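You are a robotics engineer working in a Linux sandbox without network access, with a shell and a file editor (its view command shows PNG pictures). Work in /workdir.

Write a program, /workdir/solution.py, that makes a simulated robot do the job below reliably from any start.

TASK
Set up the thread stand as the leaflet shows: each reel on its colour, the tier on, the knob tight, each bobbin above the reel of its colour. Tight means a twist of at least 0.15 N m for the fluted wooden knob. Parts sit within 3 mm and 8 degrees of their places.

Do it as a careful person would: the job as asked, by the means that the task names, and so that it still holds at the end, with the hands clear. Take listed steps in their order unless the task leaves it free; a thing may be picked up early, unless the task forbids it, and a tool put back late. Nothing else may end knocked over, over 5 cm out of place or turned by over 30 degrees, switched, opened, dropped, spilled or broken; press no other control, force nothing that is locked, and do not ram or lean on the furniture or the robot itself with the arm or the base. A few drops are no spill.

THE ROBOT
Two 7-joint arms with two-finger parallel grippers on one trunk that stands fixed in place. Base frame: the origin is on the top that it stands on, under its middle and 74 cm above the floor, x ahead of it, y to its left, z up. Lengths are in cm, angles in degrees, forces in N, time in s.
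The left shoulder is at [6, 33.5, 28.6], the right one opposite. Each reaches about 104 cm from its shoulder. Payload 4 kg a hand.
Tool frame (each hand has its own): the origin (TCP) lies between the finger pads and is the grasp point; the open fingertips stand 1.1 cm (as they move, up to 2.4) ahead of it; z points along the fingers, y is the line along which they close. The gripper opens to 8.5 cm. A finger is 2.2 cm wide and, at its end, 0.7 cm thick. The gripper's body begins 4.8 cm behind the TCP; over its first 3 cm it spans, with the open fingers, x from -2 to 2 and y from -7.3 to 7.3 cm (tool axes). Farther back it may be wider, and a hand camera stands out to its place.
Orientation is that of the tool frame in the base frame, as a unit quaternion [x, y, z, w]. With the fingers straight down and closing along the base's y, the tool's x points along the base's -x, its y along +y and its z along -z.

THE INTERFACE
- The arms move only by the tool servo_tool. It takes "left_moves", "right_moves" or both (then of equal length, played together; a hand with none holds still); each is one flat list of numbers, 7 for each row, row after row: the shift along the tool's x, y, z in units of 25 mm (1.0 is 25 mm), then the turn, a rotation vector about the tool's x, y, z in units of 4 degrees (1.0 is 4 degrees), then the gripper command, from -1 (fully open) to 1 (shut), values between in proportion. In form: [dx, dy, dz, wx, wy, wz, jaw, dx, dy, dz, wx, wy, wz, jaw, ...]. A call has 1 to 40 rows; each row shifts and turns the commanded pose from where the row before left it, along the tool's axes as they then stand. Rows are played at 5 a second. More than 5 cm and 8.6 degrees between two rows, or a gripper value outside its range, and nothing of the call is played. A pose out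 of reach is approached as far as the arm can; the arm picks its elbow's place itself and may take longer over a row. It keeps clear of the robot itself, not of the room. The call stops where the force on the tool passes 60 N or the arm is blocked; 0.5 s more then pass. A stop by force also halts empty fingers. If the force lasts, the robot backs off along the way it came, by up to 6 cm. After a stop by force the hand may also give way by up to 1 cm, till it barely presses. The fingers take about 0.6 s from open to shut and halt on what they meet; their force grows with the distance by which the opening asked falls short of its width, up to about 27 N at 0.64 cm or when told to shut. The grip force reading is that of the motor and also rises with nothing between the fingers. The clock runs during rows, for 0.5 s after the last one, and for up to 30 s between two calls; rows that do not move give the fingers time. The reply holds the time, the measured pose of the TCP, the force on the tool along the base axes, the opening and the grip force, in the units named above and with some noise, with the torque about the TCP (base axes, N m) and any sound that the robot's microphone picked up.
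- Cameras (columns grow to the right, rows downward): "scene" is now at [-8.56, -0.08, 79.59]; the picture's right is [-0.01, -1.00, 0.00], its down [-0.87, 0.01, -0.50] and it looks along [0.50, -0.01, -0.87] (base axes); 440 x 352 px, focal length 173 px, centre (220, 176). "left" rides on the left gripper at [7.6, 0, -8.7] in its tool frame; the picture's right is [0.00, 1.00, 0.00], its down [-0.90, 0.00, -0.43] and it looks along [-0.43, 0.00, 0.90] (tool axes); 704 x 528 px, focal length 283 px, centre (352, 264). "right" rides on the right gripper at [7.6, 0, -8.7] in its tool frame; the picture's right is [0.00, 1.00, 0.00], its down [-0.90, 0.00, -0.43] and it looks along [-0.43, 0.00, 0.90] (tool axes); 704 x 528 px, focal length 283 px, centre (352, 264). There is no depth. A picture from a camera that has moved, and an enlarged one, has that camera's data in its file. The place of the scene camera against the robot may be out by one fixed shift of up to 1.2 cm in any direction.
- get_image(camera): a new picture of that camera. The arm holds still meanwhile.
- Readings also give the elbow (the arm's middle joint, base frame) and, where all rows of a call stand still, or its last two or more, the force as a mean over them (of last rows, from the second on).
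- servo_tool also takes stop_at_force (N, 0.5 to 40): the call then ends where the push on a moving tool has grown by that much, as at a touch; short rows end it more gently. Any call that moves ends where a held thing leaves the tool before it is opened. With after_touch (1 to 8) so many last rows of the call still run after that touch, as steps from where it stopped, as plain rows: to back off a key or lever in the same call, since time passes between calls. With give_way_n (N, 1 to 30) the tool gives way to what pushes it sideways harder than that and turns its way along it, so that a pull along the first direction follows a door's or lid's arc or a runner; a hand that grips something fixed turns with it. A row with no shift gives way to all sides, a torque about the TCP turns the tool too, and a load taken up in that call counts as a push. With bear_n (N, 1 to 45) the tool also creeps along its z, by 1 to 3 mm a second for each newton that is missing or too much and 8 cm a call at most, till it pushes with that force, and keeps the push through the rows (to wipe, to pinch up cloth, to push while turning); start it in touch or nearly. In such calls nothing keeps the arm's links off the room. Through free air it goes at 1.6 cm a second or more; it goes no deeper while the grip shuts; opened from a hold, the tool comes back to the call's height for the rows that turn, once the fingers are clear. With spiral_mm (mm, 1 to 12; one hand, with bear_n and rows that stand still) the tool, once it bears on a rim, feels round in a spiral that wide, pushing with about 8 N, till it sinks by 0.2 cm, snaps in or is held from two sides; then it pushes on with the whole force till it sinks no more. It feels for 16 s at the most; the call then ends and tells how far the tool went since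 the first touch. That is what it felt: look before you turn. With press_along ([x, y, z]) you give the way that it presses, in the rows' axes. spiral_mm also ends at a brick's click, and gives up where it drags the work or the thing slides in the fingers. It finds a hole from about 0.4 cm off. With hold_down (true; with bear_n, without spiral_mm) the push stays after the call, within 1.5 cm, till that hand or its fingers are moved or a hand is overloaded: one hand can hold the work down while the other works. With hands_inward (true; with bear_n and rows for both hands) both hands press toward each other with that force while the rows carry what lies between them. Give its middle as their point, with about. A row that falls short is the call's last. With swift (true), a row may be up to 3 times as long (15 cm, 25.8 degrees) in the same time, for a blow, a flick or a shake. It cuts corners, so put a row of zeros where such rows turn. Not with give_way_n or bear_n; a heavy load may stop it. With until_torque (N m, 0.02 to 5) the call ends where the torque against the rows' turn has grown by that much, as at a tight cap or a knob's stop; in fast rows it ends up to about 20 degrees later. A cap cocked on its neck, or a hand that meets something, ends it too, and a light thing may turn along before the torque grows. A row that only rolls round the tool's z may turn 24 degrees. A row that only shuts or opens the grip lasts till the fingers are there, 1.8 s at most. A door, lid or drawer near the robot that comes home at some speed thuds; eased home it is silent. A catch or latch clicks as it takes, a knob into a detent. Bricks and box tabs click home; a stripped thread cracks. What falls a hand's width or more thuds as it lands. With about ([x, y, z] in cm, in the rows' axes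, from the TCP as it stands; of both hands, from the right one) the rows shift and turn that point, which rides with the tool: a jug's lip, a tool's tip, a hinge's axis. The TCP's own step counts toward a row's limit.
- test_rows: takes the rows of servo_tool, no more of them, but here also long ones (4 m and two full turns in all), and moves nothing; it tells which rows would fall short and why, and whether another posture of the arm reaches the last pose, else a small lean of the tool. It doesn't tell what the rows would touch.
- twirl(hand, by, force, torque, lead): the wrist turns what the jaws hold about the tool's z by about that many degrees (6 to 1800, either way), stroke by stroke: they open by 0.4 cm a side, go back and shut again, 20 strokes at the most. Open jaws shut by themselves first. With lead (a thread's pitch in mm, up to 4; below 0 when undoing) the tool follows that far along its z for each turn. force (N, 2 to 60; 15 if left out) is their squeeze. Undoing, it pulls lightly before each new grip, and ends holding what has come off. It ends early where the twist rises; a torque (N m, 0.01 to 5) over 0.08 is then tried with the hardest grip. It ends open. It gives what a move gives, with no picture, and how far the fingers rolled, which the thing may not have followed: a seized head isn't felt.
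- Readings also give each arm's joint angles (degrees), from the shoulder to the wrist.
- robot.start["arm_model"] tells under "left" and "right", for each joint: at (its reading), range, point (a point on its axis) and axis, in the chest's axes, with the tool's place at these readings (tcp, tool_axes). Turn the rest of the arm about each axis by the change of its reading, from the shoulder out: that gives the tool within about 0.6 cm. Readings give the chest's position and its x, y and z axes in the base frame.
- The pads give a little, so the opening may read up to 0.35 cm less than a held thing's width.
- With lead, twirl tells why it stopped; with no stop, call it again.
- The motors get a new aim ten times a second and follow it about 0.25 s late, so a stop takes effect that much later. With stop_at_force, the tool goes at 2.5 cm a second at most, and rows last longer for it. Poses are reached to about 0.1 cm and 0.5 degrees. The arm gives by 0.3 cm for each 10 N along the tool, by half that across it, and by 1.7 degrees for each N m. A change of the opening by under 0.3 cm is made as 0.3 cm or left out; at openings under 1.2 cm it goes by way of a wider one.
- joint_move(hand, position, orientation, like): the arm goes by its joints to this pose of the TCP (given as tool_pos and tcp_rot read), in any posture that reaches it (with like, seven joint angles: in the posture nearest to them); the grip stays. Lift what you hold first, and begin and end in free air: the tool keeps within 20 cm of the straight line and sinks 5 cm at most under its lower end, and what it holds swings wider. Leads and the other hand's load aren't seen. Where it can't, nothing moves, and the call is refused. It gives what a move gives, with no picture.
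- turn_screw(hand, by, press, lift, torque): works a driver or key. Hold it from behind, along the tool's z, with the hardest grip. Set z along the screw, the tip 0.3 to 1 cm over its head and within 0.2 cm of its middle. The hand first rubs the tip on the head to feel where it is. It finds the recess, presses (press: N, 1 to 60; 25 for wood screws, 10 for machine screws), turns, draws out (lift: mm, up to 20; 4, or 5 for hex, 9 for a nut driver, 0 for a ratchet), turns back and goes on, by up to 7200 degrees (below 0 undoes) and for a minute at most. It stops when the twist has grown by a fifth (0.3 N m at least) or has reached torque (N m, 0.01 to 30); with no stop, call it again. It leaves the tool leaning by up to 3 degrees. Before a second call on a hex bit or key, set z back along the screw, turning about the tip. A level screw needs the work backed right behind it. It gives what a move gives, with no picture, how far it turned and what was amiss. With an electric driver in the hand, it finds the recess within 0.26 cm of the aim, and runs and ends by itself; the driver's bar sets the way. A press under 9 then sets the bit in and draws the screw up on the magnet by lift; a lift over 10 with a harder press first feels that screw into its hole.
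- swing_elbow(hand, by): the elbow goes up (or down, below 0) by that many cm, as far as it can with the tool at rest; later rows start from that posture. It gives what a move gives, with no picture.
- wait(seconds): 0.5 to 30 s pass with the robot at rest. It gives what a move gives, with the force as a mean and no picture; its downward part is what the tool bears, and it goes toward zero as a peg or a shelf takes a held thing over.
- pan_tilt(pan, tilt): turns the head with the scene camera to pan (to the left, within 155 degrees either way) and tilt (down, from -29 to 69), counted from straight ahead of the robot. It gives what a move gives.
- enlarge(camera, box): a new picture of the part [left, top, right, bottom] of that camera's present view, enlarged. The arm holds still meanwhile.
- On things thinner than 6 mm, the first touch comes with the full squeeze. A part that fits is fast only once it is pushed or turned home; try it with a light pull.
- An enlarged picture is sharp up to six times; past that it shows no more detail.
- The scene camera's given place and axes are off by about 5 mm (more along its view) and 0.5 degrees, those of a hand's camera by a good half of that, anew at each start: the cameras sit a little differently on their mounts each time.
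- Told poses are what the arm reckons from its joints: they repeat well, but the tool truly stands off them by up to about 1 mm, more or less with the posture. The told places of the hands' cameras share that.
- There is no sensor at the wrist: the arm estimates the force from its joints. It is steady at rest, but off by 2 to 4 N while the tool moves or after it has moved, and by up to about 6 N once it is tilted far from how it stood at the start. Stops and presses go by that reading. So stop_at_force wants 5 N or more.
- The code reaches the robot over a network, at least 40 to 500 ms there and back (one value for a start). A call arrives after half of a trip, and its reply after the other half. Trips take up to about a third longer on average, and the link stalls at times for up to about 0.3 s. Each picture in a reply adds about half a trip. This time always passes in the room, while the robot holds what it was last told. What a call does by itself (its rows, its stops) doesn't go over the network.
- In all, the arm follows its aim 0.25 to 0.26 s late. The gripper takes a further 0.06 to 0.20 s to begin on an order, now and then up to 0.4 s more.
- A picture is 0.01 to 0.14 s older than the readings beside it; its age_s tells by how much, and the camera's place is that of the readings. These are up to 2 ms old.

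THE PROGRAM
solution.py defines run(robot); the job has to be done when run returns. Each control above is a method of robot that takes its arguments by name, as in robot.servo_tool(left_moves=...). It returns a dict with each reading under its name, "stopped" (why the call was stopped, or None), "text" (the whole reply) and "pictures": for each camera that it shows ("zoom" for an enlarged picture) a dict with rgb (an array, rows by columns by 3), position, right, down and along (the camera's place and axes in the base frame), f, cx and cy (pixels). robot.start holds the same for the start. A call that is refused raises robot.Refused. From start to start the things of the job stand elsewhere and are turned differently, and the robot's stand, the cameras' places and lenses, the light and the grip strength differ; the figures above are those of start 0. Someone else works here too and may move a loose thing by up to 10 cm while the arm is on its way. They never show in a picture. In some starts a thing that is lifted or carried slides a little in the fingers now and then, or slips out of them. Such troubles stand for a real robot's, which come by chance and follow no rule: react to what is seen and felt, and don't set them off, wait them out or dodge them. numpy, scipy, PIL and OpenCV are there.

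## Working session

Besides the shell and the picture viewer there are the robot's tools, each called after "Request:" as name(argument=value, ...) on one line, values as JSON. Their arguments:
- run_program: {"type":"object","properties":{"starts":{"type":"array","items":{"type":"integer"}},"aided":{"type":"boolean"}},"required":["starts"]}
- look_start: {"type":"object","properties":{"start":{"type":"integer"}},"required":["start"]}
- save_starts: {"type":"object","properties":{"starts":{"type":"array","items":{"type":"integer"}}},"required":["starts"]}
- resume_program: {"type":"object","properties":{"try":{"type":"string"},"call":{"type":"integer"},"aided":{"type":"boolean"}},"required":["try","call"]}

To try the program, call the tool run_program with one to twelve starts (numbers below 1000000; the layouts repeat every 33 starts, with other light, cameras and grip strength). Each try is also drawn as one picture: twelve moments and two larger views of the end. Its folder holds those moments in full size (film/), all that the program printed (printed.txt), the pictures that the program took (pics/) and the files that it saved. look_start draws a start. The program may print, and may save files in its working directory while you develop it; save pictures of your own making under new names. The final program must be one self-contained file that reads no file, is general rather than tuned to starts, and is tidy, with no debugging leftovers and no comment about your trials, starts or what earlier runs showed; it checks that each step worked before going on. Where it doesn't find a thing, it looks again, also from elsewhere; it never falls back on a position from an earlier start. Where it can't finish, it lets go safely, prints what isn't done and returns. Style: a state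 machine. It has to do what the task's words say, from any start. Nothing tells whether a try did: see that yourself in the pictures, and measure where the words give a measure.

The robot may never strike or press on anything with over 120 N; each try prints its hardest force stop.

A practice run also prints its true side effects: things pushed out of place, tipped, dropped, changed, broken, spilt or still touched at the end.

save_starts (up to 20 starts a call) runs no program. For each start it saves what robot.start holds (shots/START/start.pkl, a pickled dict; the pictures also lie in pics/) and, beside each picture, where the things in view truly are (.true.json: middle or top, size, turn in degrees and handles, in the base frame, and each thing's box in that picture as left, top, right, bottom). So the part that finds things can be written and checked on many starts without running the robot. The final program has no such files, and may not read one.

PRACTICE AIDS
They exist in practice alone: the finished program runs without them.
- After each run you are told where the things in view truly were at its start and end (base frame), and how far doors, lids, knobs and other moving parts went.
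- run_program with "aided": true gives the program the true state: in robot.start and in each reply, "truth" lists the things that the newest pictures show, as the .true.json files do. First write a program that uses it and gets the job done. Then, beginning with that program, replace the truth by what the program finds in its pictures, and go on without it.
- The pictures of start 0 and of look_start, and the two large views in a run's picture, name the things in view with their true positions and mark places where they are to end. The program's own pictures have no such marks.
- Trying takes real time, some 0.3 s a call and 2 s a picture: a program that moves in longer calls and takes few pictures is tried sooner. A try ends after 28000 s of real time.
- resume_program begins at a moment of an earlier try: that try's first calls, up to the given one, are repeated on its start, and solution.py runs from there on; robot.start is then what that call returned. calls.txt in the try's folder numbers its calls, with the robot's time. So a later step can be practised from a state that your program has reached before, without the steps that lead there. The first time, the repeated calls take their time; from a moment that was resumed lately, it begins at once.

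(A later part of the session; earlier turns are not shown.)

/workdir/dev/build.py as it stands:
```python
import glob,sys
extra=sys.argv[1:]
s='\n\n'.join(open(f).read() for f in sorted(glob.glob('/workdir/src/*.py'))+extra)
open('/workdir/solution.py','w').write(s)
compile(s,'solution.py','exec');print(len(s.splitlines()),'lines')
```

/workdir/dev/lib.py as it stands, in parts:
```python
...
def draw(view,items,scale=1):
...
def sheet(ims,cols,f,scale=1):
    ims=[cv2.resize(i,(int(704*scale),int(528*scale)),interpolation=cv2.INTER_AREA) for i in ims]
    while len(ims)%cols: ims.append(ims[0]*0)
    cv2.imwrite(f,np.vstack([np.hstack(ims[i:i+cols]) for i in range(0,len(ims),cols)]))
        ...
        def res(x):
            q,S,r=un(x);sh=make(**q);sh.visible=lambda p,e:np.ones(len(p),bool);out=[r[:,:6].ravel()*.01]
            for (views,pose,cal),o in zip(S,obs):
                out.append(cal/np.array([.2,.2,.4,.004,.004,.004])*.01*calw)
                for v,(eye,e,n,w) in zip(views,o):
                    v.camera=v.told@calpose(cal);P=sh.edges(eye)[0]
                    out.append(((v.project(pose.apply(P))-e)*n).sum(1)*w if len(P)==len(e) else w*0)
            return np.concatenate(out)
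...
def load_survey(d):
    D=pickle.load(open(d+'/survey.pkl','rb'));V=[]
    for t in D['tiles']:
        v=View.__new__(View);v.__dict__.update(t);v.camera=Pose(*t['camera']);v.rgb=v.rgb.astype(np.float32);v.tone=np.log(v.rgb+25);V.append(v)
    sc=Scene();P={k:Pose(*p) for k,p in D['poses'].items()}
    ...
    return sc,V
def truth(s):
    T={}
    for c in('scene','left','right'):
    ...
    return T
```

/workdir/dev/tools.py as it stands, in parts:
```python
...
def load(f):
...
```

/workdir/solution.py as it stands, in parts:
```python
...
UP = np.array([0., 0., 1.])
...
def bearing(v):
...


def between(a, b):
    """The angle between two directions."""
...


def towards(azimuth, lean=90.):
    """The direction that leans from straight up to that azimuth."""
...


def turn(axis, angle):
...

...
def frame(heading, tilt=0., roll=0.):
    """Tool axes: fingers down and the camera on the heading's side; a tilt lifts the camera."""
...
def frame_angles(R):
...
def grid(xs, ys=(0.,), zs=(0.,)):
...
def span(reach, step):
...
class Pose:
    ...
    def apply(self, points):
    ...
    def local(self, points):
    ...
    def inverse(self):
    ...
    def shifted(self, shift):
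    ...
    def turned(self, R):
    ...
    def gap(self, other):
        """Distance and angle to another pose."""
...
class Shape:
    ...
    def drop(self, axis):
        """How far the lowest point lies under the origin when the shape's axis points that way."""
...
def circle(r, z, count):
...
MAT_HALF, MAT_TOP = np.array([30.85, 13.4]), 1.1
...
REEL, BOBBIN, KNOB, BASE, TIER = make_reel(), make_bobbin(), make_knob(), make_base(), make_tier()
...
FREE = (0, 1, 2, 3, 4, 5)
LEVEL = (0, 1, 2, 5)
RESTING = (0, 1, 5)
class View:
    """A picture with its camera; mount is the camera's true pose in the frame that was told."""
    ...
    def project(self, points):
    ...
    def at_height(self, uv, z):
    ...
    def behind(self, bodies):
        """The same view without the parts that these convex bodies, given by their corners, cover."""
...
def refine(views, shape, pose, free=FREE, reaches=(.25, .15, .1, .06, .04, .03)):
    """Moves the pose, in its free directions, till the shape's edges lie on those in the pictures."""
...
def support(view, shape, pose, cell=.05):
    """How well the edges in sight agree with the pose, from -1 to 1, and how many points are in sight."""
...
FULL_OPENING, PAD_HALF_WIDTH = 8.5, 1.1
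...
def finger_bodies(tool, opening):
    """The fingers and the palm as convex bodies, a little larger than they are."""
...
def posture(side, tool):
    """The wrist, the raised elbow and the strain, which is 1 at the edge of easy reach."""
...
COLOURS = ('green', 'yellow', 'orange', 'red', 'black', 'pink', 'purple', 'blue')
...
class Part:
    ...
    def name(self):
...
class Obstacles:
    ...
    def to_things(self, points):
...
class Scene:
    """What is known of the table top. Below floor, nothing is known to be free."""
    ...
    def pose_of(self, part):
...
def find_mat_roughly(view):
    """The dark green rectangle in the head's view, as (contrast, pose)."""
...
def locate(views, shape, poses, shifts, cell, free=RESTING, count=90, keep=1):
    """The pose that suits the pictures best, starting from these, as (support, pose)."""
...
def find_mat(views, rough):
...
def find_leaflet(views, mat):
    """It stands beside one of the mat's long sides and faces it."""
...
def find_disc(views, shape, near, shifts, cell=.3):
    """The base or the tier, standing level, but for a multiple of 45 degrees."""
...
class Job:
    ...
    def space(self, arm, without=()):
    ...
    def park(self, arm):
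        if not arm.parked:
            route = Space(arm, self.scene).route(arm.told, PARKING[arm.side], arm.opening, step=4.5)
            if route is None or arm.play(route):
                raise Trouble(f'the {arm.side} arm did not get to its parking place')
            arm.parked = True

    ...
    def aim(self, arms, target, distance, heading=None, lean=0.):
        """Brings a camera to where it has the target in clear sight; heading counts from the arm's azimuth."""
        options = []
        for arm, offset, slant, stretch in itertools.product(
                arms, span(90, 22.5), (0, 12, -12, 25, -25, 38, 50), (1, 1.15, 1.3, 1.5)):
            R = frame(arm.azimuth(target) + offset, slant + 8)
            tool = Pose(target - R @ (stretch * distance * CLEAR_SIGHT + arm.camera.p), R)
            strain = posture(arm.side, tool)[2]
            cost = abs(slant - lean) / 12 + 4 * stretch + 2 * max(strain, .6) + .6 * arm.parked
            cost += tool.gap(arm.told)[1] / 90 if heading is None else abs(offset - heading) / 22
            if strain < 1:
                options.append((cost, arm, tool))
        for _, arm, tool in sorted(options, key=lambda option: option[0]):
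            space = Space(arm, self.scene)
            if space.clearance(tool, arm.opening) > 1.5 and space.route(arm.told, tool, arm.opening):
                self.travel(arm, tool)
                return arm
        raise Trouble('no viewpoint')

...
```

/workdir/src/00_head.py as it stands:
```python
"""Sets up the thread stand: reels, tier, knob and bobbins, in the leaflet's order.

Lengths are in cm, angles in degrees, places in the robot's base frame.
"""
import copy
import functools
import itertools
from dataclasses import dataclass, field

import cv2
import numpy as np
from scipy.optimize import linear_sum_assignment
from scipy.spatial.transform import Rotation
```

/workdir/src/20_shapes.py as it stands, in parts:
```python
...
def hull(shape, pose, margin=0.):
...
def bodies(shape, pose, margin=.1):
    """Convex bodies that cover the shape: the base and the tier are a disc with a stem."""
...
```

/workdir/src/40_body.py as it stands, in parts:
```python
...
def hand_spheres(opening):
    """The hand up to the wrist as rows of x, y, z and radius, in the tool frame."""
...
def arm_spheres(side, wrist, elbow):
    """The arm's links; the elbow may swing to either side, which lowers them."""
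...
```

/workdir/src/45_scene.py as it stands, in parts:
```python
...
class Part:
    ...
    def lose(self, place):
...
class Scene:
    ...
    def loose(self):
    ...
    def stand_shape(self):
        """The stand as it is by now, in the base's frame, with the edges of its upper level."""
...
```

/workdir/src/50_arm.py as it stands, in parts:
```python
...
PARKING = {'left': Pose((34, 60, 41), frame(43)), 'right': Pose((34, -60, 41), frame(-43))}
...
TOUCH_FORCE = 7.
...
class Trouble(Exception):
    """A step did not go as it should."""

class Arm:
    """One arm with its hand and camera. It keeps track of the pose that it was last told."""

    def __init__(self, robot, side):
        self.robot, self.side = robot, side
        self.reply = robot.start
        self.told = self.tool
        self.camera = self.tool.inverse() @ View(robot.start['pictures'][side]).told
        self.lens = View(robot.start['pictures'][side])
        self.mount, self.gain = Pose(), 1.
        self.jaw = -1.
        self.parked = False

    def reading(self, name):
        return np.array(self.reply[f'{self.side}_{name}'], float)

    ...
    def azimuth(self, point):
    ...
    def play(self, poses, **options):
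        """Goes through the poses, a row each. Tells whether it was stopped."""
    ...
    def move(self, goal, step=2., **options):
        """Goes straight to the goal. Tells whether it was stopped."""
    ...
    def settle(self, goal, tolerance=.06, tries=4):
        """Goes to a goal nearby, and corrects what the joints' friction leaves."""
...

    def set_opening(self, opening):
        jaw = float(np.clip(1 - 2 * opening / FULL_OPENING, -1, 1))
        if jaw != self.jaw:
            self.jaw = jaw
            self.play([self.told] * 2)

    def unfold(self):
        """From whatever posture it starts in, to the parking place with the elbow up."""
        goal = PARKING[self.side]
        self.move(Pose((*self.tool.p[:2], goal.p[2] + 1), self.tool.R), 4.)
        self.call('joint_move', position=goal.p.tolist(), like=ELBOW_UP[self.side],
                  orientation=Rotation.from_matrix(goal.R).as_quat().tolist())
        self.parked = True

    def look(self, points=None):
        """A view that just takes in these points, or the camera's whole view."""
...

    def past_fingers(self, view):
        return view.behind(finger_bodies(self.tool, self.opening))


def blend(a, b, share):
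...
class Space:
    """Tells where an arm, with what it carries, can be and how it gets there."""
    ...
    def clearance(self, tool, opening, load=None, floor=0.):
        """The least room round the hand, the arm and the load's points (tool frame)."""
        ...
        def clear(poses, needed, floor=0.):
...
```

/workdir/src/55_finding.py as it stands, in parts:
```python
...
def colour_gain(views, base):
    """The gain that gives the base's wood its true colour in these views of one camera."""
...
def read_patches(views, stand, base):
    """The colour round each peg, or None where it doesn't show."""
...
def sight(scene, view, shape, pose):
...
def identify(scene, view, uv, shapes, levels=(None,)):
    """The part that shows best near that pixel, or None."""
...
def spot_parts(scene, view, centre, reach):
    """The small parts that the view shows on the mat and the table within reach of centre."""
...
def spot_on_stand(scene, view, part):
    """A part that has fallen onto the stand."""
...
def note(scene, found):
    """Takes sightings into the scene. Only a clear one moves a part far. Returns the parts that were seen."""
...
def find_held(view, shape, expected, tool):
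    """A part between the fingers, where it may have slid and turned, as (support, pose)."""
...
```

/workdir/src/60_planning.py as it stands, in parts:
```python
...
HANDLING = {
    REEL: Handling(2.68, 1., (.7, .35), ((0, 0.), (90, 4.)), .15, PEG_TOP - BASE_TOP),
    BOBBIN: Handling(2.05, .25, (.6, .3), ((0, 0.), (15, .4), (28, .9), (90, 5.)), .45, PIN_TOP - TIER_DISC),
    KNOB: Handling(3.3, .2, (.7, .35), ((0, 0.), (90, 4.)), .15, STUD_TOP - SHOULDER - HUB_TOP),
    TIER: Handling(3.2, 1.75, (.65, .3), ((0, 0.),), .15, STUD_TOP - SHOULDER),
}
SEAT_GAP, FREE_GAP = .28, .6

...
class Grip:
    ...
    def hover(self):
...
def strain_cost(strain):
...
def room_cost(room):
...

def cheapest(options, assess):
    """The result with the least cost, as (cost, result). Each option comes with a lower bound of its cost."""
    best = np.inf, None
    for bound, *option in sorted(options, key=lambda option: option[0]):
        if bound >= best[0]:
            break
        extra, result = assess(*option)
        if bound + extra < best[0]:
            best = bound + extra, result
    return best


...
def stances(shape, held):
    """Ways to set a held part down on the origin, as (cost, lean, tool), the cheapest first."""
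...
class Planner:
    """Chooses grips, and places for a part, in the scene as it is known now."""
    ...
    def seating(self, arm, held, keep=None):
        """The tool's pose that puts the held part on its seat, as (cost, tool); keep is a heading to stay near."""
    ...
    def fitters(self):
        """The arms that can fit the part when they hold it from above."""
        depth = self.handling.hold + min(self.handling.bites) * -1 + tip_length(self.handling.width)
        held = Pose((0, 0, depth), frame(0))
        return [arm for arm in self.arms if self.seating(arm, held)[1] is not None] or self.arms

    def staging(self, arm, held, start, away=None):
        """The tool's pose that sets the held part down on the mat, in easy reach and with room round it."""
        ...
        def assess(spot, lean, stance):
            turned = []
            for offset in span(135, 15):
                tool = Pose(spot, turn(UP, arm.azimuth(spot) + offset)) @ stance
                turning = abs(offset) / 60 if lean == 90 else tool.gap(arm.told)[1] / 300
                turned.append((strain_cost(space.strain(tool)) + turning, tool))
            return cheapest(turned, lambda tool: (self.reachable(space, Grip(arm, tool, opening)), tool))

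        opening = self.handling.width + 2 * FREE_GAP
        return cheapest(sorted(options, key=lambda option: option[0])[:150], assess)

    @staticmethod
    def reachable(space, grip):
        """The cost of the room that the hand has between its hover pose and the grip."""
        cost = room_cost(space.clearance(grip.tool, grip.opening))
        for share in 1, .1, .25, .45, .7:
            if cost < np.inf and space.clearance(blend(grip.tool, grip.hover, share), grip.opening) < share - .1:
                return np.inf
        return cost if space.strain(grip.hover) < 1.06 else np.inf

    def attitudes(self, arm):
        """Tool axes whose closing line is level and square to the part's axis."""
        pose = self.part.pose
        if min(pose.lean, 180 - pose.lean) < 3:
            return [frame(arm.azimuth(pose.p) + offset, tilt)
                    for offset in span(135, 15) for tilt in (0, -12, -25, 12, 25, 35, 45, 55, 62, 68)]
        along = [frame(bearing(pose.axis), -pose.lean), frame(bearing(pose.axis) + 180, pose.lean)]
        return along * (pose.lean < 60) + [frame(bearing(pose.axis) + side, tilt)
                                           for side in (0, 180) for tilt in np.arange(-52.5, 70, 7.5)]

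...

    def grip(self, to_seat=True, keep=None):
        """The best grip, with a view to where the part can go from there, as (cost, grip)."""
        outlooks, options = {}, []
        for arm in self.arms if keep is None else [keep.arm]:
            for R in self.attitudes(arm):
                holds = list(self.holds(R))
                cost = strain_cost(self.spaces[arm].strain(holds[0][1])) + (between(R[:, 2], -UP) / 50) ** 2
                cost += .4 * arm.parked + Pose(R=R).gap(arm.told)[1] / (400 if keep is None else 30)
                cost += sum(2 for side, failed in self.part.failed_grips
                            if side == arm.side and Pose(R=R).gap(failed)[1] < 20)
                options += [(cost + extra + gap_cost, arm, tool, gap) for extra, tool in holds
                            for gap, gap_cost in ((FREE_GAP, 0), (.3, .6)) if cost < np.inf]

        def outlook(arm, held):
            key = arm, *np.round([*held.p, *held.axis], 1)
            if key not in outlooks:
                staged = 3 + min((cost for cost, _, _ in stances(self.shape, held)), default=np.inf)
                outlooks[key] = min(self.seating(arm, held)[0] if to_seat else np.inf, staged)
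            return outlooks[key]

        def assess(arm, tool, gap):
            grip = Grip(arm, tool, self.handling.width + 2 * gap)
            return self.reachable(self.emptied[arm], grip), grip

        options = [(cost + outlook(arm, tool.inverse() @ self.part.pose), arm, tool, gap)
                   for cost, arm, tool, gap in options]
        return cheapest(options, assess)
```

```bash
cd /workdir && python - <<'E'
s=open('src/60_planning.py').read()
s=s.replace('''            return cheapest(turned, lambda tool: (self.reachable(space, Grip(arm, tool, opening)), tool))
''','''            return cheapest(turned, lambda tool: (way_in(space, tool.shifted(LIFT * UP), tool, opening), tool))
''')
a=s.index('    @staticmethod\n    def reachable');b=s.index('    def attitudes')
s=s[:a]+s[b:]
s=s.replace('''def cheapest(''','''def way_in(space, start, tool, opening):
    """The cost of the room that the hand has on its straight way from start to the tool's pose."""
    cost = room_cost(space.clearance(tool, opening))
    for share in 1, .1, .25, .45, .7:
        if cost == np.inf or space.clearance(blend(tool, start, share), opening) < max(2 * share - 1.2, 0):
            return np.inf
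    return cost + 0 * strain_cost(space.strain(start)) if space.strain(start) < 1.06 else np.inf


def cheapest(''').replace("cost + 0 * strain_cost(space.strain(start)) if","cost if")
s=s.replace("            return self.reachable(self.emptied[arm], grip), grip","            space = (self.spaces if self.shape is TIER else self.emptied)[arm]\n            return way_in(space, grip.hover, tool, grip.opening), grip")
s=s.replace("SEAT_GAP, FREE_GAP = .28, .6","SEAT_GAP, FREE_GAP, LIFT = .28, .6, 5.8")
s=s.replace("self.handling.hold + min(self.handling.bites) * -1 + tip_length","self.handling.hold - min(self.handling.bites) + tip_length")
s=s.replace("def grip(self, to_seat=True, keep=None):","def grip(self, to_seat=True, present=None):").replace("for arm in self.arms if keep is None else [keep.arm]:","for arm in self.arms if present is None else [present]:").replace("(400 if keep is None else 30)","(400 if present is None else 30)")
s=s.replace('''as (cost, grip)."""''','''as (cost, grip).

        With present, an arm that hovers over the part, it keeps to that arm and near to its attitude.
        """''')
open('src/60_planning.py','w').write(s)
s=open('src/00_head.py').read()
s=s.replace("import copy\n","import collections\nimport copy\nimport enum\n").replace("from scipy.optimize import linear_sum_assignment\n","")
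open('src/00_head.py','w').write(s)
E
cat > src/65_crew.py <<'E'
# ------------------------------------------------- moving about and looking

CLEAR_SIGHT = towards(180, 8)


class Crew:
    """Both arms in the scene. One works at a time while the other is parked."""

    def __init__(self, robot, scene):
        self.robot, self.scene = robot, scene
        self.arms = [Arm(robot, 'left'), Arm(robot, 'right')]

    def route(self, arm, goal, opening=None):
        return Space(arm, self.scene).route(arm.told, goal, max(arm.opening, opening or 0), arm.load_points(),
                                            4.5 if arm.load is None else 3.)

    def park(self, arm):
        if not arm.parked:
            route = self.route(arm, PARKING[arm.side])
            if route is None or arm.play(route):
                raise Trouble(f'the {arm.side} arm did not get to its parking place')
            arm.parked = True

    def travel(self, arm, goal, opening=None):
        """Takes the hand through free air to the goal, and its fingers to that opening on the way."""
        for other in self.arms:
            if other is not arm:
                self.park(other)
        route = self.route(arm, goal, opening)
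        if route is None:
            raise Trouble(f'the {arm.side} arm has no clear way')
        if opening is not None:
            arm.jaw = jaw_for(opening)
        if arm.play(route) or arm.tool.gap(goal)[0] > 1:
            raise Trouble(f'the {arm.side} arm did not arrive')

    def aim(self, arms, target, distance, heading=None, lean=0.):
        """Brings a camera to where it has the target in clear sight; heading counts from the arm's azimuth."""
        options = []
        for arm, offset, slant, stretch in itertools.product(
                arms, span(90, 22.5), (0, 12, -12, 25, -25, 38, 50), (1, 1.15, 1.3, 1.5)):
            R = frame(arm.azimuth(target) + offset, slant + 8)
            tool = Pose(target - R @ (stretch * distance * CLEAR_SIGHT + arm.camera.p), R)
            strain = posture(arm.side, tool)[2]
            cost = abs(slant - lean) / 12 + 4 * stretch + 2 * max(strain, .6) + .6 * arm.parked
            cost += tool.gap(arm.told)[1] / 90 if heading is None else abs(offset - heading) / 22
            if strain < 1:
                options.append((cost, arm, tool))
        for _, arm, tool in sorted(options, key=lambda option: option[0]):
            if Space(arm, self.scene).clearance(tool, arm.opening, arm.load_points()) > 1.5 and self.route(arm, tool):
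                self.travel(arm, tool)
                return arm
        raise Trouble('no camera gets a view of the place')

    def calibrate(self, arm, mat):
        """Learns from the base how the arm's camera sits and tints. Returns the base, close and wide views."""
        self.aim([arm], mat.p, 42, -70)
        wide, close = [arm.unhidden(arm.look())], []
        _, base = find_disc(wide, BASE, mat.shifted(MAT_TOP * UP), over_mat(mat, 0))
        for heading, lean, aside in (-70, 0, 9), (0, 25, 0), (70, -12, -9):
            self.aim([arm], base.p + 2 * UP + aside * towards(arm.azimuth(base.p) + heading + 90), 40, heading, lean)
            close.append(arm.unhidden(arm.look(around(base.p, 10, 4))))
            if heading >= 0:
                wide.append(arm.unhidden(arm.look()))
        arm.mount, base = calibrate(close, base)
        if min(support(view, BASE, base)[0] for view in close) < .6:
            raise Trouble(f'the {arm.side} camera does not show the base clearly')
        arm.gain = colour_gain(close, base)
        for view in wide + close:
            view.camera, view.gain = view.told @ arm.mount, arm.gain
        return base, close, wide

    def survey(self):
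        """Finds the mat, the stand, the leaflet and the tier."""
        scene, wide, close = self.scene, [], []
        for arm in self.arms:
            arm.unfold()
        _, mat = find_mat_roughly(View(self.robot.get_image(camera='scene')['pictures']['scene']))
        bases = {}
        for arm in self.arms:
            bases[arm], close, views = self.calibrate(arm, mat)
            wide += views
        _, mat = find_mat(wide, mat)
        score, leaflet = find_leaflet(wide, mat)
        if score < .4 or not self.take_stand(close, bases[arm]):
            raise Trouble('the leaflet or the colours on the base are not clear')
        scene.leaflet, scene.floor = leaflet, 0.
        scene.mat = mat if mat.local(leaflet.p)[1] > 0 else mat.turned(turn(UP, 180))
        score, tier = find_disc(wide, TIER, mat.shifted(MAT_TOP * UP), over_mat(mat, 3))
        scene.tier.pose = tier if score > .4 else None

    def take_stand(self, views, base):
        """Takes this pose of the base into the scene, turned as its colours tell. Tells whether they do."""
        scene = self.scene
        names = read_patches(views, scene.stand_shape() if scene.tier.fitted else BASE, base)
        if not scene.patches and set(names) == set(COLOURS):
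            red = names.index('red')
            scene.patches = names[red:] + names[:red]
        votes = [sum(a == b for a, b in zip(names[k:] + names[:k], scene.patches)) for k in range(8)]
        best, second = sorted(votes, reverse=True)[:2]
        if best < second + 2:
            return False
        scene.base = base.turned(turn(UP, 45 * votes.index(best)))
        return True

    def find_stand(self, arms):
        """Finds the stand anew from afar."""
        scene = self.scene
        for heading, lean in (None, 25), (60, 25), (-60, 25), (0, 0):
            arm = self.aim(arms, scene.base.p + 2 * UP, 40, heading, lean)
            view = arm.unhidden(arm.look(around(scene.base.p, 20, 8)))
            near = Pose((*scene.base.p[:2], MAT_TOP), scene.base.R)
            score, base = find_disc([view], scene.stand_shape(), near, grid(span(14, .3), span(14, .3)))
            if score > .45 and self.take_stand([view], base):
                scene.base = refine([view], scene.stand_shape(), scene.base, RESTING)
                return view
        raise Trouble('the stand is not to be seen')

    def measure_stand(self, views):
        """Measures the stand in views from close by. Tells whether it is about where it was."""
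        scene = self.scene
        poses = [scene.base.turned(turn(UP, yaw)) for yaw in span(6, 1.5)]
        score, base = locate(views, scene.stand_shape(), poses, grid(span(1.5, .12), span(1.5, .12)), .14, LEVEL, 160)
        if score < .5 or abs(base.p[2] - MAT_TOP) > .6:
            return False
        scene.base = base
        return True

    def tiles(self):
        """Places from which the mat and its surroundings are seen piece by piece."""
        spots = self.scene.mat.apply(grid((-33, -11, 11, 33), (-10, 10)))
        return sorted(spots, key=lambda spot: spot[1])

    def scan(self, spot, heading=None, lean=0.):
        """Looks at a place from afar. Returns the view and the small parts in it."""
        arm = self.aim(self.arms, spot, 40, heading, lean)
        view = arm.unhidden(arm.look(around(spot, 15.5, 2)))
        return view, spot_parts(self.scene, view, spot, 20)

    def inspect(self, arm, part):
        """Measures a loose part and its neighbours from close by. Tells whether it is there."""
        scene, place = self.scene, part.pose.p
        view = arm.unhidden(arm.look(around(place - UP, 8 if part is scene.tier else 5.5, 2)))
        if part is scene.tier:
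            score, pose = find_disc([view], TIER, part.pose, grid(span(2.5, .15), span(2.5, .15)), .15)
            part.pose = refine([view], TIER, pose, FREE, (.1, .06, .04)) if score > .4 else None
        level = place[2] - part.shape.drop(part.pose.axis) if part.pose is not None else 0
        found = spot_parts(scene, view, place, 8)
        if part is not scene.tier:
            own = [sight(scene, view, part.shape, part.pose),
                   identify(scene, view, view.project(place), (part.shape,), [level])]
            found += [entry for entry in own if entry is not None and entry.colour == part.colour]
        return part in note(scene, found) or (part is scene.tier and part.pose is not None)

    def see_load(self, arm):
        """Measures how the held part sits between the fingers."""
        part, tool = arm.load, arm.tool
        if not arm.holds():
            raise Trouble(f'the {part.name} has slipped out of the fingers')
        expected = tool @ arm.held
        view = arm.look(hull(part.shape, expected, 1.))
        score, pose = find_held(arm.unhidden(view, load=False) if part.shape is TIER else view, part.shape, expected, tool)
        if score < .4:
            raise Trouble(f'it is not clear how the {part.name} sits in the hand')
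        arm.held = tool.inverse() @ pose
        return score


def around(point, radius, height):
    return point + np.vstack([circle(radius, z, 12) for z in (0, height)])


def over_mat(mat, margin):
    return grid(span(MAT_HALF[0] - 4 + margin, .35), span(MAT_HALF[1] - 1 + margin, .35)) @ mat.R.T
E
cat > src/70_job.py <<'E'
# ------------------------------------------------------------------- the job

State = enum.Enum('State', 'SURVEY SWEEP NEXT SEARCH APPROACH GRASP CARRY SET_DOWN FIT VERIFY TIGHTEN CHECK '
                           'RECOVER GIVE_UP DONE')
MOST_VISITS, MOST_SETBACKS = 70, 10


class Job:
    """The state machine. Each state is the method of its name and returns the next state."""

    def __init__(self, robot):
        self.robot, self.scene = robot, Scene()
        self.crew = Crew(robot, self.scene)
        self.arm = self.crew.arms[0]
        self.due = self.part = self.grip = self.goal = None
        self.to_seat, self.tight, self.misses = True, False, 0
        self.visits, self.setbacks = collections.Counter(), collections.Counter()

    def work(self):
        state = State.SURVEY
        while state is not State.DONE:
            self.visits[self.due] += 1
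            if self.visits[self.due] > MOST_VISITS or self.setbacks[self.due] > MOST_SETBACKS:
                state = State.GIVE_UP
            try:
                state = getattr(self, state.name.lower())()
            except (Trouble, self.robot.Refused) as trouble:
                print(f'{state.name}: {trouble}')
                self.setbacks[self.due] += 1
                state = State.RECOVER

    def planner(self, part=None, without=()):
        return Planner(self.scene, self.crew.arms, part or self.part, without)

    def survey(self):
        self.crew.survey()
        return State.SWEEP

    def sweep(self):
        """Looks over the mat and its surroundings for the small parts."""
        note(self.scene, [entry for spot in self.crew.tiles() for entry in self.crew.scan(spot)[1]])
        return State.NEXT

    def next(self):
        """Takes up the first step of the leaflet that is still open."""
        scene = self.scene
        if scene.knob.fitted and not self.tight:
            self.due = self.part = scene.knob
            return State.TIGHTEN
        self.due = self.part = next((part for part in scene.parts if not part.fitted), None)
        self.to_seat = True
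        if self.due is None:
            return State.CHECK
        return State.SEARCH if self.due.pose is None else State.APPROACH

    def search(self):
        """Looks for a missing part, first where it was last, and from another side in each round."""
        scene, part = self.scene, self.part
        last = scene.base.p if part.last_place is None else part.last_place * [1, 1, 0]
        spots = sorted([scene.base.p, *self.crew.tiles()], key=lambda spot: np.linalg.norm(spot - last))
        heading, lean = ((None, 0), (60, 25), (-60, 25), (0, -20))[self.setbacks[self.due] % 4]
        for spot in [last] + spots:
            view, found = self.crew.scan(spot, heading, lean)
            if part is scene.tier:
                score, pose = find_disc([view], TIER, Pose((*spot[:2], MAT_TOP)), grid(span(14, .3), span(14, .3)))
                part.pose = pose if score > .5 else None
            note(scene, found)
            if part.pose is None and part is not scene.tier and np.linalg.norm(spot - scene.base.p) < 10:
                note(scene, spot_on_stand(scene, view, part))
            if part.pose is not None:
                return State.NEXT
        raise Trouble(f'the {part.name} is not to be seen')

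    def approach(self):
        """Brings a hand over the part and looks closely. A neighbour that is in the way is moved first."""
        part = self.part
        _, grip = self.planner().grip(self.to_seat)
        if grip is None:
            return self.choose_blocker()
        self.arm, before = grip.arm, part.pose
        part.failed_grips.append((grip.arm.side, Pose(R=grip.tool.R)))
        self.crew.travel(grip.arm, grip.hover, grip.opening)
        part.failed_grips.pop()
        if not self.crew.inspect(grip.arm, part):
            part.lose(before.p)
            part.decoys.append(before.p)
            return State.SEARCH
        _, self.grip = self.planner().grip(self.to_seat, grip.arm)
        if self.grip is None:
            return State.APPROACH
        distance, angle = self.grip.hover.gap(grip.arm.tool)
        return State.GRASP if distance < 3 and angle < 20 else State.APPROACH

    def choose_blocker(self):
        def distance(other):
            return np.linalg.norm(other.pose.p - self.part.pose.p) - other.shape.radius

        for other in sorted(self.scene.loose(), key=distance):
            if other is not self.part and distance(other) < 9 and self.planner(without=[other]).grip()[1]:
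                self.part, self.to_seat = other, False
                return State.APPROACH
        raise Trouble(f'no hand gets at the {self.part.name}')

    def grasp(self):
        arm, grip, part = self.arm, self.grip, self.part
        part.failed_grips.append((arm.side, Pose(R=grip.tool.R)))
        arm.jaw = jaw_for(grip.opening)
        arm.settle(grip.hover, .12)
        if arm.move(grip.tool, .8, stop_at_force=TOUCH_FORCE) and arm.tool.gap(grip.tool)[0] > .35:
            raise Trouble(f'the fingers met something on their way to the {part.name}')
        arm.set_opening(0.)
        if abs(arm.opening - HANDLING[part.shape].width + .1) > .35:
            arm.set_opening(grip.opening)
            raise Trouble(f'the fingers did not close on the {part.name}')
        part.failed_grips.pop()
        arm.load, arm.held = part, arm.tool.inverse() @ part.pose
        part.lose(part.pose.p)
        part.decoys.clear()
        self.misses = 0
        arm.move(arm.told.shifted(2.5 * UP), 1.25)
        return State.CARRY

    def carry(self):
        """Takes the part over its seat, or over a free place if it can't be fitted as it is held."""
        arm, part = self.arm, self.part
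        self.crew.see_load(arm)
        planner = self.planner()
        self.goal = planner.seating(arm, arm.held)[1] if self.to_seat and self.misses < 4 else None
        if self.goal is not None:
            self.crew.travel(arm, self.lookout())
            return State.FIT
        away = None if part is self.due else self.due.pose.p
        self.goal = planner.staging(arm, arm.held, part.last_place, away)[1]
        if self.goal is None:
            raise Trouble(f'there is no place for the {part.name}')
        self.crew.travel(arm, self.goal.shifted(LIFT * UP))
        return State.SET_DOWN

    def over_seat(self):
        return self.goal.shifted((HANDLING[self.part.shape].entry + .6) * UP)

    def lookout(self):
        """The pose from which the seat is measured; the tier is held aside, for it hides the stand."""
        aside = 7. * (self.part.shape is TIER) * towards(self.goal.yaw)
        return self.over_seat().shifted(.8 * UP - aside)

    def set_down(self):
        arm, part, scene = self.arm, self.part, self.scene
        held, place = arm.held, (self.goal @ arm.held).p
        self.crew.see_load(arm)
        note(scene, spot_parts(scene, arm.unhidden(arm.look(around(place, part.shape.radius + 5, 0))), place, 12))
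        room = Space(arm, scene).obstacles.to_things(place[None])[0] - part.shape.radius
        if (np.linalg.norm(arm.held.p - held.p) > .25 or between(arm.held.axis, held.axis) > 5 or room < .4
                or Space(arm, scene).clearance(self.goal, arm.opening + 2 * FREE_GAP) < -.1):
            return State.CARRY
        if arm.move(self.goal, .8, stop_at_force=TOUCH_FORCE) and arm.tool.gap(self.goal)[0] > .5:
            raise Trouble(f'the {part.name} met something on its way down')
        self.check_hold()
        part.pose = arm.tool @ arm.held
        arm.let_go(FREE_GAP)
        arm.move(arm.told.shifted(LIFT * UP), 1.5)
        if part.pose.lean < 40 or part.pose.lean > 140 and part.shape is not KNOB:
            part.pose = Pose((*part.pose.p[:2], MAT_TOP - part.shape.bottom), turn(UP, part.pose.yaw))
        return State.NEXT

    def check_hold(self):
        if not self.arm.holds():
            raise Trouble(f'the {self.part.name} has slipped out of the fingers')

    def fit(self):
        """Measures the part and its seat with the same camera, and lowers the part onto it."""
        arm, part, scene = self.arm, self.part, self.scene
        self.crew.see_load(arm)
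        seat = (scene.base @ scene.seat(part)).p
        close = around(seat, 5, 0) if part.shape in (REEL, BOBBIN) else around(seat - 2 * UP, 7.5, 3)
        if not self.crew.measure_stand([arm.unhidden(arm.look()), arm.unhidden(arm.look(close))]):
            self.crew.find_stand([arm])
            return State.CARRY
        _, self.goal = self.planner().seating(arm, arm.held, arm.tool.yaw)
        if self.goal is None or self.lookout().gap(arm.tool)[0] > 2.5 or self.goal.gap(arm.tool)[1] > 15:
            return State.CARRY
        arm.settle(self.over_seat())
        self.check_hold()
        if not self.insert():
            self.misses += 1
            arm.move(Pose((*arm.told.p[:2], self.lookout().p[2]), arm.told.R), 1.)
            arm.move(self.lookout())
            return State.FIT
        self.check_hold()
        arm.let_go(SEAT_GAP)
        part.fitted = True
        arm.move(arm.told.shifted(5 * UP), 1.)
        return State.VERIFY

    def insert(self):
        """Lowers the held part onto its seat, feeling for the way if it catches. Tells whether it got there."""
        arm, entry = self.arm, HANDLING[self.part.shape].entry

        def left():
            return arm.tool.p[2] - self.goal.p[2]

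        arm.move(self.goal.shifted(-.1 * UP), .5, stop_at_force=TOUCH_FORCE)
        if self.part.shape is KNOB:
            return left() < entry + .25
        if left() > .25 and arm.holds() and (self.misses or self.part.shape is TIER or left() < entry - .4):
            down = arm.tool.R.T @ -UP
            arm.play([arm.told] * 3, bear_n=10, spiral_mm=3, press_along=down.tolist())
        return left() < .25

    def verify(self):
        """Looks whether the part sits on its seat."""
        arm, part, scene = self.arm, self.part, self.scene
        radius = 7.5 if part.shape in (TIER, KNOB) else 4.5
        view = arm.unhidden(arm.look(around(scene.pose_of(part).p, radius, 1)))
        seen = self.crew.measure_stand([view])
        if part.shape is not TIER and part.shape is not KNOB:
            seat = scene.pose_of(part)
            entry = judge(view, part.shape, refine([view], part.shape, seat, RESTING))
            seen = entry is not None and entry.colour == part.colour and entry.pose.gap(seat)[0] < .25
        if not seen:
            part.lose(scene.pose_of(part).p)
            raise Trouble(f'the {part.name} does not sit on its seat')
        return State.NEXT

    def tighten(self):
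        return State.DONE

    def check(self):
        for arm in self.crew.arms:
            self.crew.park(arm)
        return State.DONE

    def recover(self):
        """Backs away upward; goes on with the part if the hand still has it."""
        arm = self.arm
        if self.scene.mat is None:
            return State.SURVEY
        if arm.load is not None and not arm.holds():
            arm.load.lose(arm.tool.p)
            arm.load = None
        if arm.tool.p[2] < 25:
            arm.move(arm.told.shifted(5 * UP), 1.)
        return State.NEXT if arm.load is None else State.CARRY

    def give_up(self):
        print('not done:', ', '.join(part.name for part in self.scene.parts if not part.fitted))
        return State.DONE


def run(robot):
    Job(robot).work()
E
python - <<'E'
s=open('/workdir/src/50_arm.py').read()
s=s.replace('''class Arm:''','''def jaw_for(opening):
    return float(np.clip(1 - 2 * opening / FULL_OPENING, -1, 1))


class Arm:''')
a=s.index('    def set_opening');b=s.index('    def unfold')
s=s[:a]+'''    def set_opening(self, opening):
        self.jaw = jaw_for(opening)
        self.play([self.told] * 2)

    def holds(self):
        return self.load is not None and self.opening > .5

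    def let_go(self, gap):
        self.set_opening(max(self.opening, HANDLING[self.load.shape].width) + 2 * gap)
        self.load = None

    def load_points(self):
        return None if self.load is None else self.held.apply(self.load.shape.body)

'''+s[b:]
s=s.replace("        self.parked = False\n\n    def reading","        self.parked = False\n        self.load = self.held = None\n\n    def reading")
s=s.replace('''    def past_fingers(self, view):
        return view.behind(finger_bodies(self.tool, self.opening))''','''    def unhidden(self, view, load=True):
        """The view without what the fingers and their load cover."""
        covers = finger_bodies(self.tool, self.opening)
        if load and self.load is not None:
            covers += bodies(self.load.shape, self.tool @ self.held)
        return view.behind(covers)''')
open('/workdir/src/50_arm.py','w').write(s)
E
cat > dev/log.py <<'E'
# ---- development overlay
import pickle as _pk, time as _time, os as _os
np.set_printoptions(precision=2, suppress=True, linewidth=200)
_LOG = []
def _say(*a):
    _LOG.append(' '.join(str(x) for x in a)); open('log.txt', 'a').write(_LOG[-1] + '\n')
def _pp(p):
    return 'None' if p is None else '%s lean %.0f az %.0f' % (p.p, p.lean, bearing(p.axis))
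def _wrap(cls, name, after):
    old = getattr(cls, name)
    def new(self, *a, **k):
        r = old(self, *a, **k); after(self, r, *a, **k); return r
    setattr(cls, name, new)
def _wrapf(name, after):
    old = globals()[name]
    def new(*a, **k):
        r = old(*a, **k); after(r, *a, **k); return r
    globals()[name] = new
_CALLS = [0]
class _Proxy:
    def __init__(self, r): self.__dict__['r'] = r
    def __getattr__(self, n):
        v = getattr(self.r, n)
        if n in ('start', 'Refused'): return v
        def f(**k):
            out = v(**k); _CALLS[0] += 1
            if n not in ('get_image', 'enlarge') and (out.get('stopped') or n != 'servo_tool' or k.get('bear_n') or 'reach' in out['text'].split('time_s')[0]):
                _say('   #%d %s: %s' % (_CALLS[0], n, out['text'].split('time_s')[0].replace('\n', ' ')[:330]), '| F', out.get('left_force'), out.get('right_force'))
            return out
        return f
def _state(name):
    old = getattr(Job, name)
    def new(self):
        if name == 'next': _save(self)
        t = _time.process_time(); c = _CALLS[0]
        if name != 'next': _say('#%d %s %s' % (c, name.upper(), self.part.name if self.part else ''))
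        try:
            return old(self)
        except Exception as e:
            _say('   !! %s: %s' % (type(e).__name__, e)); raise
        finally:
            if _time.process_time() - t > 6: _say('   cpu %.1f' % (_time.process_time() - t))
    setattr(Job, name, new)
for _s in State:
    if _s is not State.DONE: _state(_s.name.lower())
def _ser(p): return None if p is None else (p.p, p.R)
def _save(job):
    sc = job.scene
    d = dict(call=_CALLS[0], mat=_ser(sc.mat), leaflet=_ser(sc.leaflet), base=_ser(sc.base), patches=sc.patches, tight=job.tight,
             parts=[(_ser(p.pose), p.fitted) for p in sc.parts],
             arms=[dict(mount=_ser(a.mount), gain=a.gain, jaw=a.jaw, parked=a.parked, told=_ser(a.told), camera=_ser(a.camera),
                        lens=(a.lens.f, a.lens.centre)) for a in job.crew.arms])
    _SAVES.append(d); _pk.dump(_SAVES, open('saves.pkl', 'wb'))
_SAVES = []
_wrap(Job, 'sweep', lambda j, r: _say('   found', '; '.join('%s %s' % (p.name, _pp(p.pose)) for p in j.scene.parts if p.pose is None or 3 < p.pose.lean)))
_wrap(Planner, 'grip', lambda p, r, *a, **k: _say('   grip %.2f' % r[0], r[1] and '%s %s %s open %.2f part %s' % (
    r[1].arm.side, frame_angles(r[1].tool.R).round(), r[1].tool.local(p.part.pose.p), r[1].opening, _pp(p.part.pose))))
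_wrap(Planner, 'staging', lambda p, r, *a, **k: _say('   staging %.2f' % r[0], r[1] and (r[1].p, frame_angles(r[1].R).round())))
_wrap(Crew, 'see_load', lambda c, r, arm: _say('   held %.2f' % r, arm.held.p, arm.held.axis, 'w', arm.opening))
_wrap(Job, 'insert', lambda j, r: _say('   insert', r, 'off', j.arm.tool.p - j.goal.p, frame_angles(j.goal.R).round(1)))
_wrapf('locate', lambda r, views, shape, *a, **k: shape.name in ('stand', 'tier', 'leaflet') and _say('   %s %.2f' % (shape.name, r[0]), r[1].p, '%.1f' % r[1].yaw))
_ojudge = judge
_wrap(Job, 'grasp', lambda j, r: _say('   width', j.arm.opening))
_overify = Job.verify
def _verify(self):
    global judge
    def j(view, shape, pose):
        r = _ojudge(view, shape, pose); _say('   seated %.2f' % support(view, shape, pose)[0], r and r.colour, pose.p - self.scene.pose_of(self.part).p); return r
    judge = j
    try: return _overify(self)
    finally: judge = _ojudge
Job.verify = _verify
RESUME = None
def run(robot):
    job = Job.__new__(Job)
    robot = _Proxy(robot)
    if RESUME is None:
        job.__init__(robot); job.work()
    else:
        d = RESUME; P = lambda t: None if t is None else Pose(*t)
        _CALLS[0] = d['call']
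        start = dict(robot.servo_tool(left_moves=[0] * 6 + [d['arms'][0]['jaw']], right_moves=[0] * 6 + [d['arms'][1]['jaw']]))
        start['pictures'] = {s: robot.get_image(camera=s)['pictures'][s] for s in ('left', 'right')}
        robot.__dict__['start'] = start
        job.__init__(robot); sc = job.scene
        sc.mat, sc.leaflet, sc.base, sc.patches, sc.floor, job.tight = P(d['mat']), P(d['leaflet']), P(d['base']), d['patches'], 0., d['tight']
        for p, (pose, fitted) in zip(sc.parts, d['parts']): p.pose, p.fitted = P(pose), fitted
        for a, e in zip(job.crew.arms, d['arms']): a.mount, a.gain, a.jaw, a.parked, a.told = P(e['mount']), e['gain'], e['jaw'], e['parked'], P(e['told'])
        job.survey = lambda: State.NEXT
        job.work()
    print('fitted', sum(p.fitted for p in job.scene.parts), 'tight', job.tight, 'calls', _CALLS[0], 'setbacks', sum(job.setbacks.values()))
E
cat > dev/resume.py <<'E'
"""resume.py <run dir> <call>: builds solution.py so that it goes on from the last saved NEXT at or before that call"""
import sys,pickle,subprocess
S=[s for s in pickle.load(open(sys.argv[1]+'/saves.pkl','rb')) if s['call']<=int(sys.argv[2])][-1]
open('/tmp/res.py','w').write('RESUME = _pk.loads(%r)\n'%pickle.dumps(S))
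subprocess.run(['python','/workdir/dev/build.py','/workdir/dev/log.py','/tmp/res.py']+sys.argv[3:]);print('call',S['call'])
E
python dev/build.py dev/log.py && python -m pyflakes solution.py 2>/dev/null | head
cat > /tmp/p.py <<'E'
exec(open('/workdir/dev/lib.py').read())
class R: pass
def fake():
    r=R();r.start=pickle.load(open('shots/0/start.pkl','rb'));return r
for d in sys.argv[1:]:
    s=int(d.split('start')[1]);sc,V=load_survey(d);T=truth(s)
    if sc.mat.local(sc.leaflet.p)[1]<0: sc.mat=sc.mat.turned(turn(UP,180))
    crew=Crew(fake(),sc);print(s,crew.take_stand(V[8:],sc.base),end=' ')
    for a in crew.arms: a.told=PARKING[a.side];a.parked=True
    t=time.time();note(sc,[e for v in V[:8] for e in spot_parts(sc,v,v.at_height(v.size/2,1.),20)])
    print('missing',[p.name for p in sc.parts if p.pose is None],round(time.time()-t))
    for p in sc.parts:
        if p.pose is None: p.fitted=True;continue
        t=time.time();pl=Planner(sc,crew.arms,p);c,g=pl.grip();t=time.time()-t
        if g is None: print('  ',p.name,'NO GRIP',p.pose.p,round(p.pose.lean),round(t,1))
        elif c>2.5:
            held=g.tool.inverse()@p.pose;t2=time.time();c2,st=pl.staging(g.arm,held,p.pose.p)
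            print('  ',p.name,round(p.pose.lean),'c%.1f'%c,frame_angles(g.tool.R).round(),'seat %.1f'%pl.seating(g.arm,held)[0],'stage %.1f'%c2,st and frame_angles(st.R).round(),'t %.1f %.1f'%(t,time.time()-t2))
        p.fitted=True
E
python /tmp/p.py runs/012_start0 runs/013_start{16,18,22,27}
```

```text
1889 lines
0 True missing ['black bobbin'] 12
   yellow reel 90 c6.3 [-40. -22.   0.] seat inf stage 6.7 [-53. -22.   0.] t 0.4 0.8
   purple reel NO GRIP [20.673 -5.808  2.2  ] 0 2.9
   knob 90 c8.2 [-47. -30.   0.] seat inf stage 4.8 [ 47. -30.   0.] t 0.2 0.1
   orange bobbin NO GRIP [59.008 19.122  1.849] 10 2.1
   blue bobbin 0 c2.8 [26. 12.  0.] seat 1.1 stage 0.8 [42. 12. -0.] t 1.2 1.1
16 True missing [] 13
   green reel 90 c7.5 [ 3. -0.  0.] seat inf stage 6.5 [16. -0.  0.] t 0.4 0.1
   purple reel 90 c5.6 [ -1. -38.   0.] seat inf stage 3.2 [-86.  52.   0.] t 0.4 0.5
   yellow bobbin 90 c10.2 [178.   7.   0.] seat inf stage 6.2 [57.  7.  0.] t 1.2 1.0
   orange bobbin 90 c6.3 [-7. -0.  0.] seat inf stage 5.4 [-116.   62.    0.] t 0.5 1.1
18 True missing ['red bobbin'] 15
   black reel 90 c5.8 [ -1. -23.   0.] seat inf stage 5.4 [  2. -22.   0.] t 0.5 0.5
   pink reel 90 c5.6 [-101.  -38.    0.] seat inf stage 5.1 [93. 52.  0.] t 0.6 0.5
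   purple reel 90 c6.2 [ 90. -30.   0.] seat inf stage 3.7 [-118.   60.    0.] t 0.4 0.5
   tier 0 c2.6 [14. 25.  0.] seat 1.5 stage 3.6 [-46.  25.   0.] t 0.2 0.2
   yellow bobbin 0 c3.1 [11. 12.  0.] seat 0.6 stage 1.3 [-29.  12.  -0.] t 1.3 0.2
   blue bobbin NO GRIP [104.34  -27.292   0.58 ] 0 0.2
22 True missing ['black reel'] 16
   yellow reel 90 c6.1 [-44. -22.   0.] seat inf stage 4.6 [86. 67.  0.] t 0.7 0.5
   purple reel NO GRIP [ 11.677 -12.713   1.34 ] 90 0.9
   knob 0 c3.6 [ 26. -12.   0.] seat inf stage 0.7 [  4. -12.  -0.] t 0.7 0.4
   yellow bobbin 26 c4.6 [138.  -0.   0.] seat 2.3 stage 0.6 [-23.  11.   0.] t 3.4 0.6
   blue bobbin 90 c6.0 [-44.  30.   0.] seat inf stage 2.5 [ 89. -32.   0.] t 0.1 4.3
27 True missing [] 14
   tier 0 c2.8 [12. 25.  0.] seat 1.6 stage 3.5 [-49.  25.   0.] t 0.2 0.2
   green bobbin 0 c4.0 [-1. 25.  0.] seat 1.8 stage 1.7 [-44.  10.  -0.] t 0.5 0.3
   orange bobbin 42 c2.7 [-98. -38.   0.] seat 0.2 stage 0.7 [-44.   4.   0.] t 2.0 0.2
   red bobbin 0 c8.1 [-13.  55.   0.] seat inf stage 3.6 [-44.  27.  -0.] t 0.1 0.9
   black bobbin NO GRIP [ 80.881 -36.607   1.091] 39 0.0
   pink bobbin 90 c5.7 [-91. -15.   0.] seat inf stage 5.0 [80. 47.  0.] t 1.0 0.8
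   blue bobbin 0 c5.4 [-1. 35.  0.] seat 2.5 stage 1.6 [-44.  20.  -0.] t 0.3 0.2
```

```bash
cd /workdir && cat >> dev/lib.py <<'E'
class _R: pass
def fake():
    r=_R();r.start=pickle.load(open('/workdir/shots/0/start.pkl','rb'));return r
def surveyed(d):
    sc,V=load_survey(d)
    if sc.mat.local(sc.leaflet.p)[1]<0: sc.mat=sc.mat.turned(turn(UP,180))
    crew=Crew(fake(),sc);crew.take_stand(V[8:],sc.base)
    for a in crew.arms: a.told=PARKING[a.side];a.parked=True
    note(sc,[e for v in V[:8] for e in spot_parts(sc,v,v.at_height(v.size/2,1.),20)])
    return sc,crew,V
def restored(d,call):
    S=[s for s in pickle.load(open(d+'/saves.pkl','rb')) if s['call']<=call][-1];P=lambda t: None if t is None else Pose(*t)
    sc=Scene();crew=Crew(fake(),sc)
    sc.mat, sc.leaflet, sc.base, sc.patches, sc.floor = P(S['mat']), P(S['leaflet']), P(S['base']), S['patches'], 0.
    for p, (pose, fitted) in zip(sc.parts, S['parts']): p.pose, p.fitted = P(pose), fitted
    for a, e in zip(crew.arms, S['arms']): a.mount, a.gain, a.jaw, a.parked, a.told = P(e['mount']), e['gain'], e['jaw'], e['parked'], P(e['told'])
    return sc,crew
def named(sc,n): return next(p for p in sc.parts if p.name==n)
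def why(sc,crew,p,n=8):
    pl=Planner(sc,crew.arms,p);rows=[]
    for arm in crew.arms:
        sp=pl.emptied[arm]
        for R in pl.attitudes(arm):
            H=[h[1] for h in pl.holds(R)];st=sp.strain(H[0])
            if st>1.25: continue
            w=pl.handling.width+.6;tool=max(H,key=lambda t:sp.clearance(t,w))
            hs=hand_spheres(round(w,1));hs=np.column_stack([tool.apply(hs[:,:3]),hs[:,3]]);wr,el,_=posture(arm.side,tool)
            hv=Grip(arm,tool,w).hover
            rows.append((max(st-1,0)*10-min(sp.clearance(tool,w),0),arm.side[0],frame_angles(R).round()[:2],'strain %.2f hand %.2f arm %.2f hover %.2f %.2f stances %d'%(st,sp.obstacles.clearance(hs),sp.obstacles.clearance(arm_spheres(arm.side,wr,el)),sp.clearance(hv,w),sp.strain(hv),len(stances(p.shape,tool.inverse()@p.pose)))))
    print(p.name,p.pose.p,p.pose.axis)
    for r in sorted(rows,key=lambda r:r[0])[:n]: print('  ',*r[1:])
E
cat > /tmp/p2.py <<'E'
exec(open('/workdir/dev/lib.py').read())
ims=[]
for d,n,miss in (('012_start0','purple reel','black bobbin'),('013_start18','blue bobbin','red bobbin'),('013_start22','purple reel','black reel')):
    sc,crew,V=surveyed('runs/'+d);p=named(sc,n)
    print(sc.leaflet.p,sc.leaflet.yaw)
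    for q in sc.parts[:sc.parts.index(p)]: q.fitted=True
    why(sc,crew,p,6)
    at={'black bobbin':sc.mat.apply([20.2,-15.2,1]),'red bobbin':sc.mat.apply([33,2.5,1]),'black reel':sc.mat.apply([-21.5,16.7,1.3])}[miss]
    for v in sorted(V[:8],key=lambda v:np.linalg.norm(v.project(at)-v.size/2))[:2]:
        e=identify(sc,v,v.project(at),(REEL,BOBBIN,KNOB));print(miss,e and (e.shape.name,e.colour,round(e.score,2),e.pose.p,e.pose.lean))
        im=draw(v,[(e.shape,e.pose)] if e else [],3);u,w=(v.project(at)*3).astype(int);ims.append(cv2.getRectSubPix(im,(400,300),(int(u),int(w))))
sheet(ims,3,'v/a.png',.6)
E
python /tmp/p2.py
```

```text
[37.318 18.288  0.   ] 46.61285896405479
purple reel [20.673 -5.808  2.2  ] [-0. -0.  1.]
   r [-58. -25.] strain 0.77 hand 1.26 arm 1.16 hover -0.25 0.78 stances 3
   r [-43. -25.] strain 0.67 hand 1.04 arm 1.33 hover 0.30 0.59 stances 3
   r [-28. -25.] strain 0.55 hand 0.97 arm 0.95 hover 0.31 0.41 stances 3
   r [-13. -25.] strain 0.43 hand 0.97 arm 0.14 hover -0.18 0.25 stances 3
   r [-73. -25.] strain 1.01 hand 1.39 arm 0.34 hover -1.27 0.96 stances 3
   l [-160.   35.] strain 1.08 hand 1.43 arm 1.11 hover 2.32 1.05 stances 1
black bobbin None
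black bobbin None
[66.123  0.043  0.   ] -6.193738354046299
blue bobbin [104.34  -27.292   0.58 ] [ 0. -0.  1.]
   r [ 4. 55.] strain 1.01 hand 0.25 arm 7.28 hover 4.90 1.19 stances 6
   r [19. 62.] strain 1.00 hand -0.10 arm 9.48 hover 3.98 0.98 stances 5
   r [-11.  62.] strain 1.00 hand -0.10 arm 1.28 hover 3.77 0.98 stances 5
   r [-11.  55.] strain 1.07 hand 0.25 arm 3.42 hover 4.90 0.86 stances 6
   r [19. 55.] strain 1.07 hand 0.25 arm 9.62 hover 4.90 0.86 stances 6
   r [19. 68.] strain 0.99 hand -1.31 arm 7.16 hover 2.25 1.20 stances 5
red bobbin ('bobbin', 'red', 0.93, array([ 96.818, -19.708,   0.58 ]), 0.00016206414022627367)
red bobbin ('bobbin', 'red', 0.89, array([ 96.759, -19.731,   0.58 ]), 0.00016206414022627367)
[36.231 18.939  0.   ] 48.374312691289276
purple reel [ 11.677 -12.713   1.34 ] [-0.723 -0.691  0.   ]
   l [ 44. -53.] strain 0.83 hand -0.76 arm -0.53 hover 1.89 0.72 stances 1
   r [44. 67.] strain 1.22 hand -0.74 arm 4.02 hover -1.77 1.11 stances 3
   l [-136.  -30.] strain 0.39 hand -0.81 arm -3.06 hover -2.82 0.50 stances 3
   l [ 44. -45.] strain 0.82 hand -0.50 arm -3.22 hover -1.48 0.69 stances 1
   l [-136.  -38.] strain 0.52 hand -1.02 arm -3.22 hover -3.69 0.64 stances 3
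   l [-136.  -22.] strain 0.25 hand -0.59 arm -3.80 hover -4.03 0.38 stances 3
black reel None
black reel ('bobbin', 'black', 0.49, array([18.56 , -1.677,  1.133]), 75.36258401580773)
```

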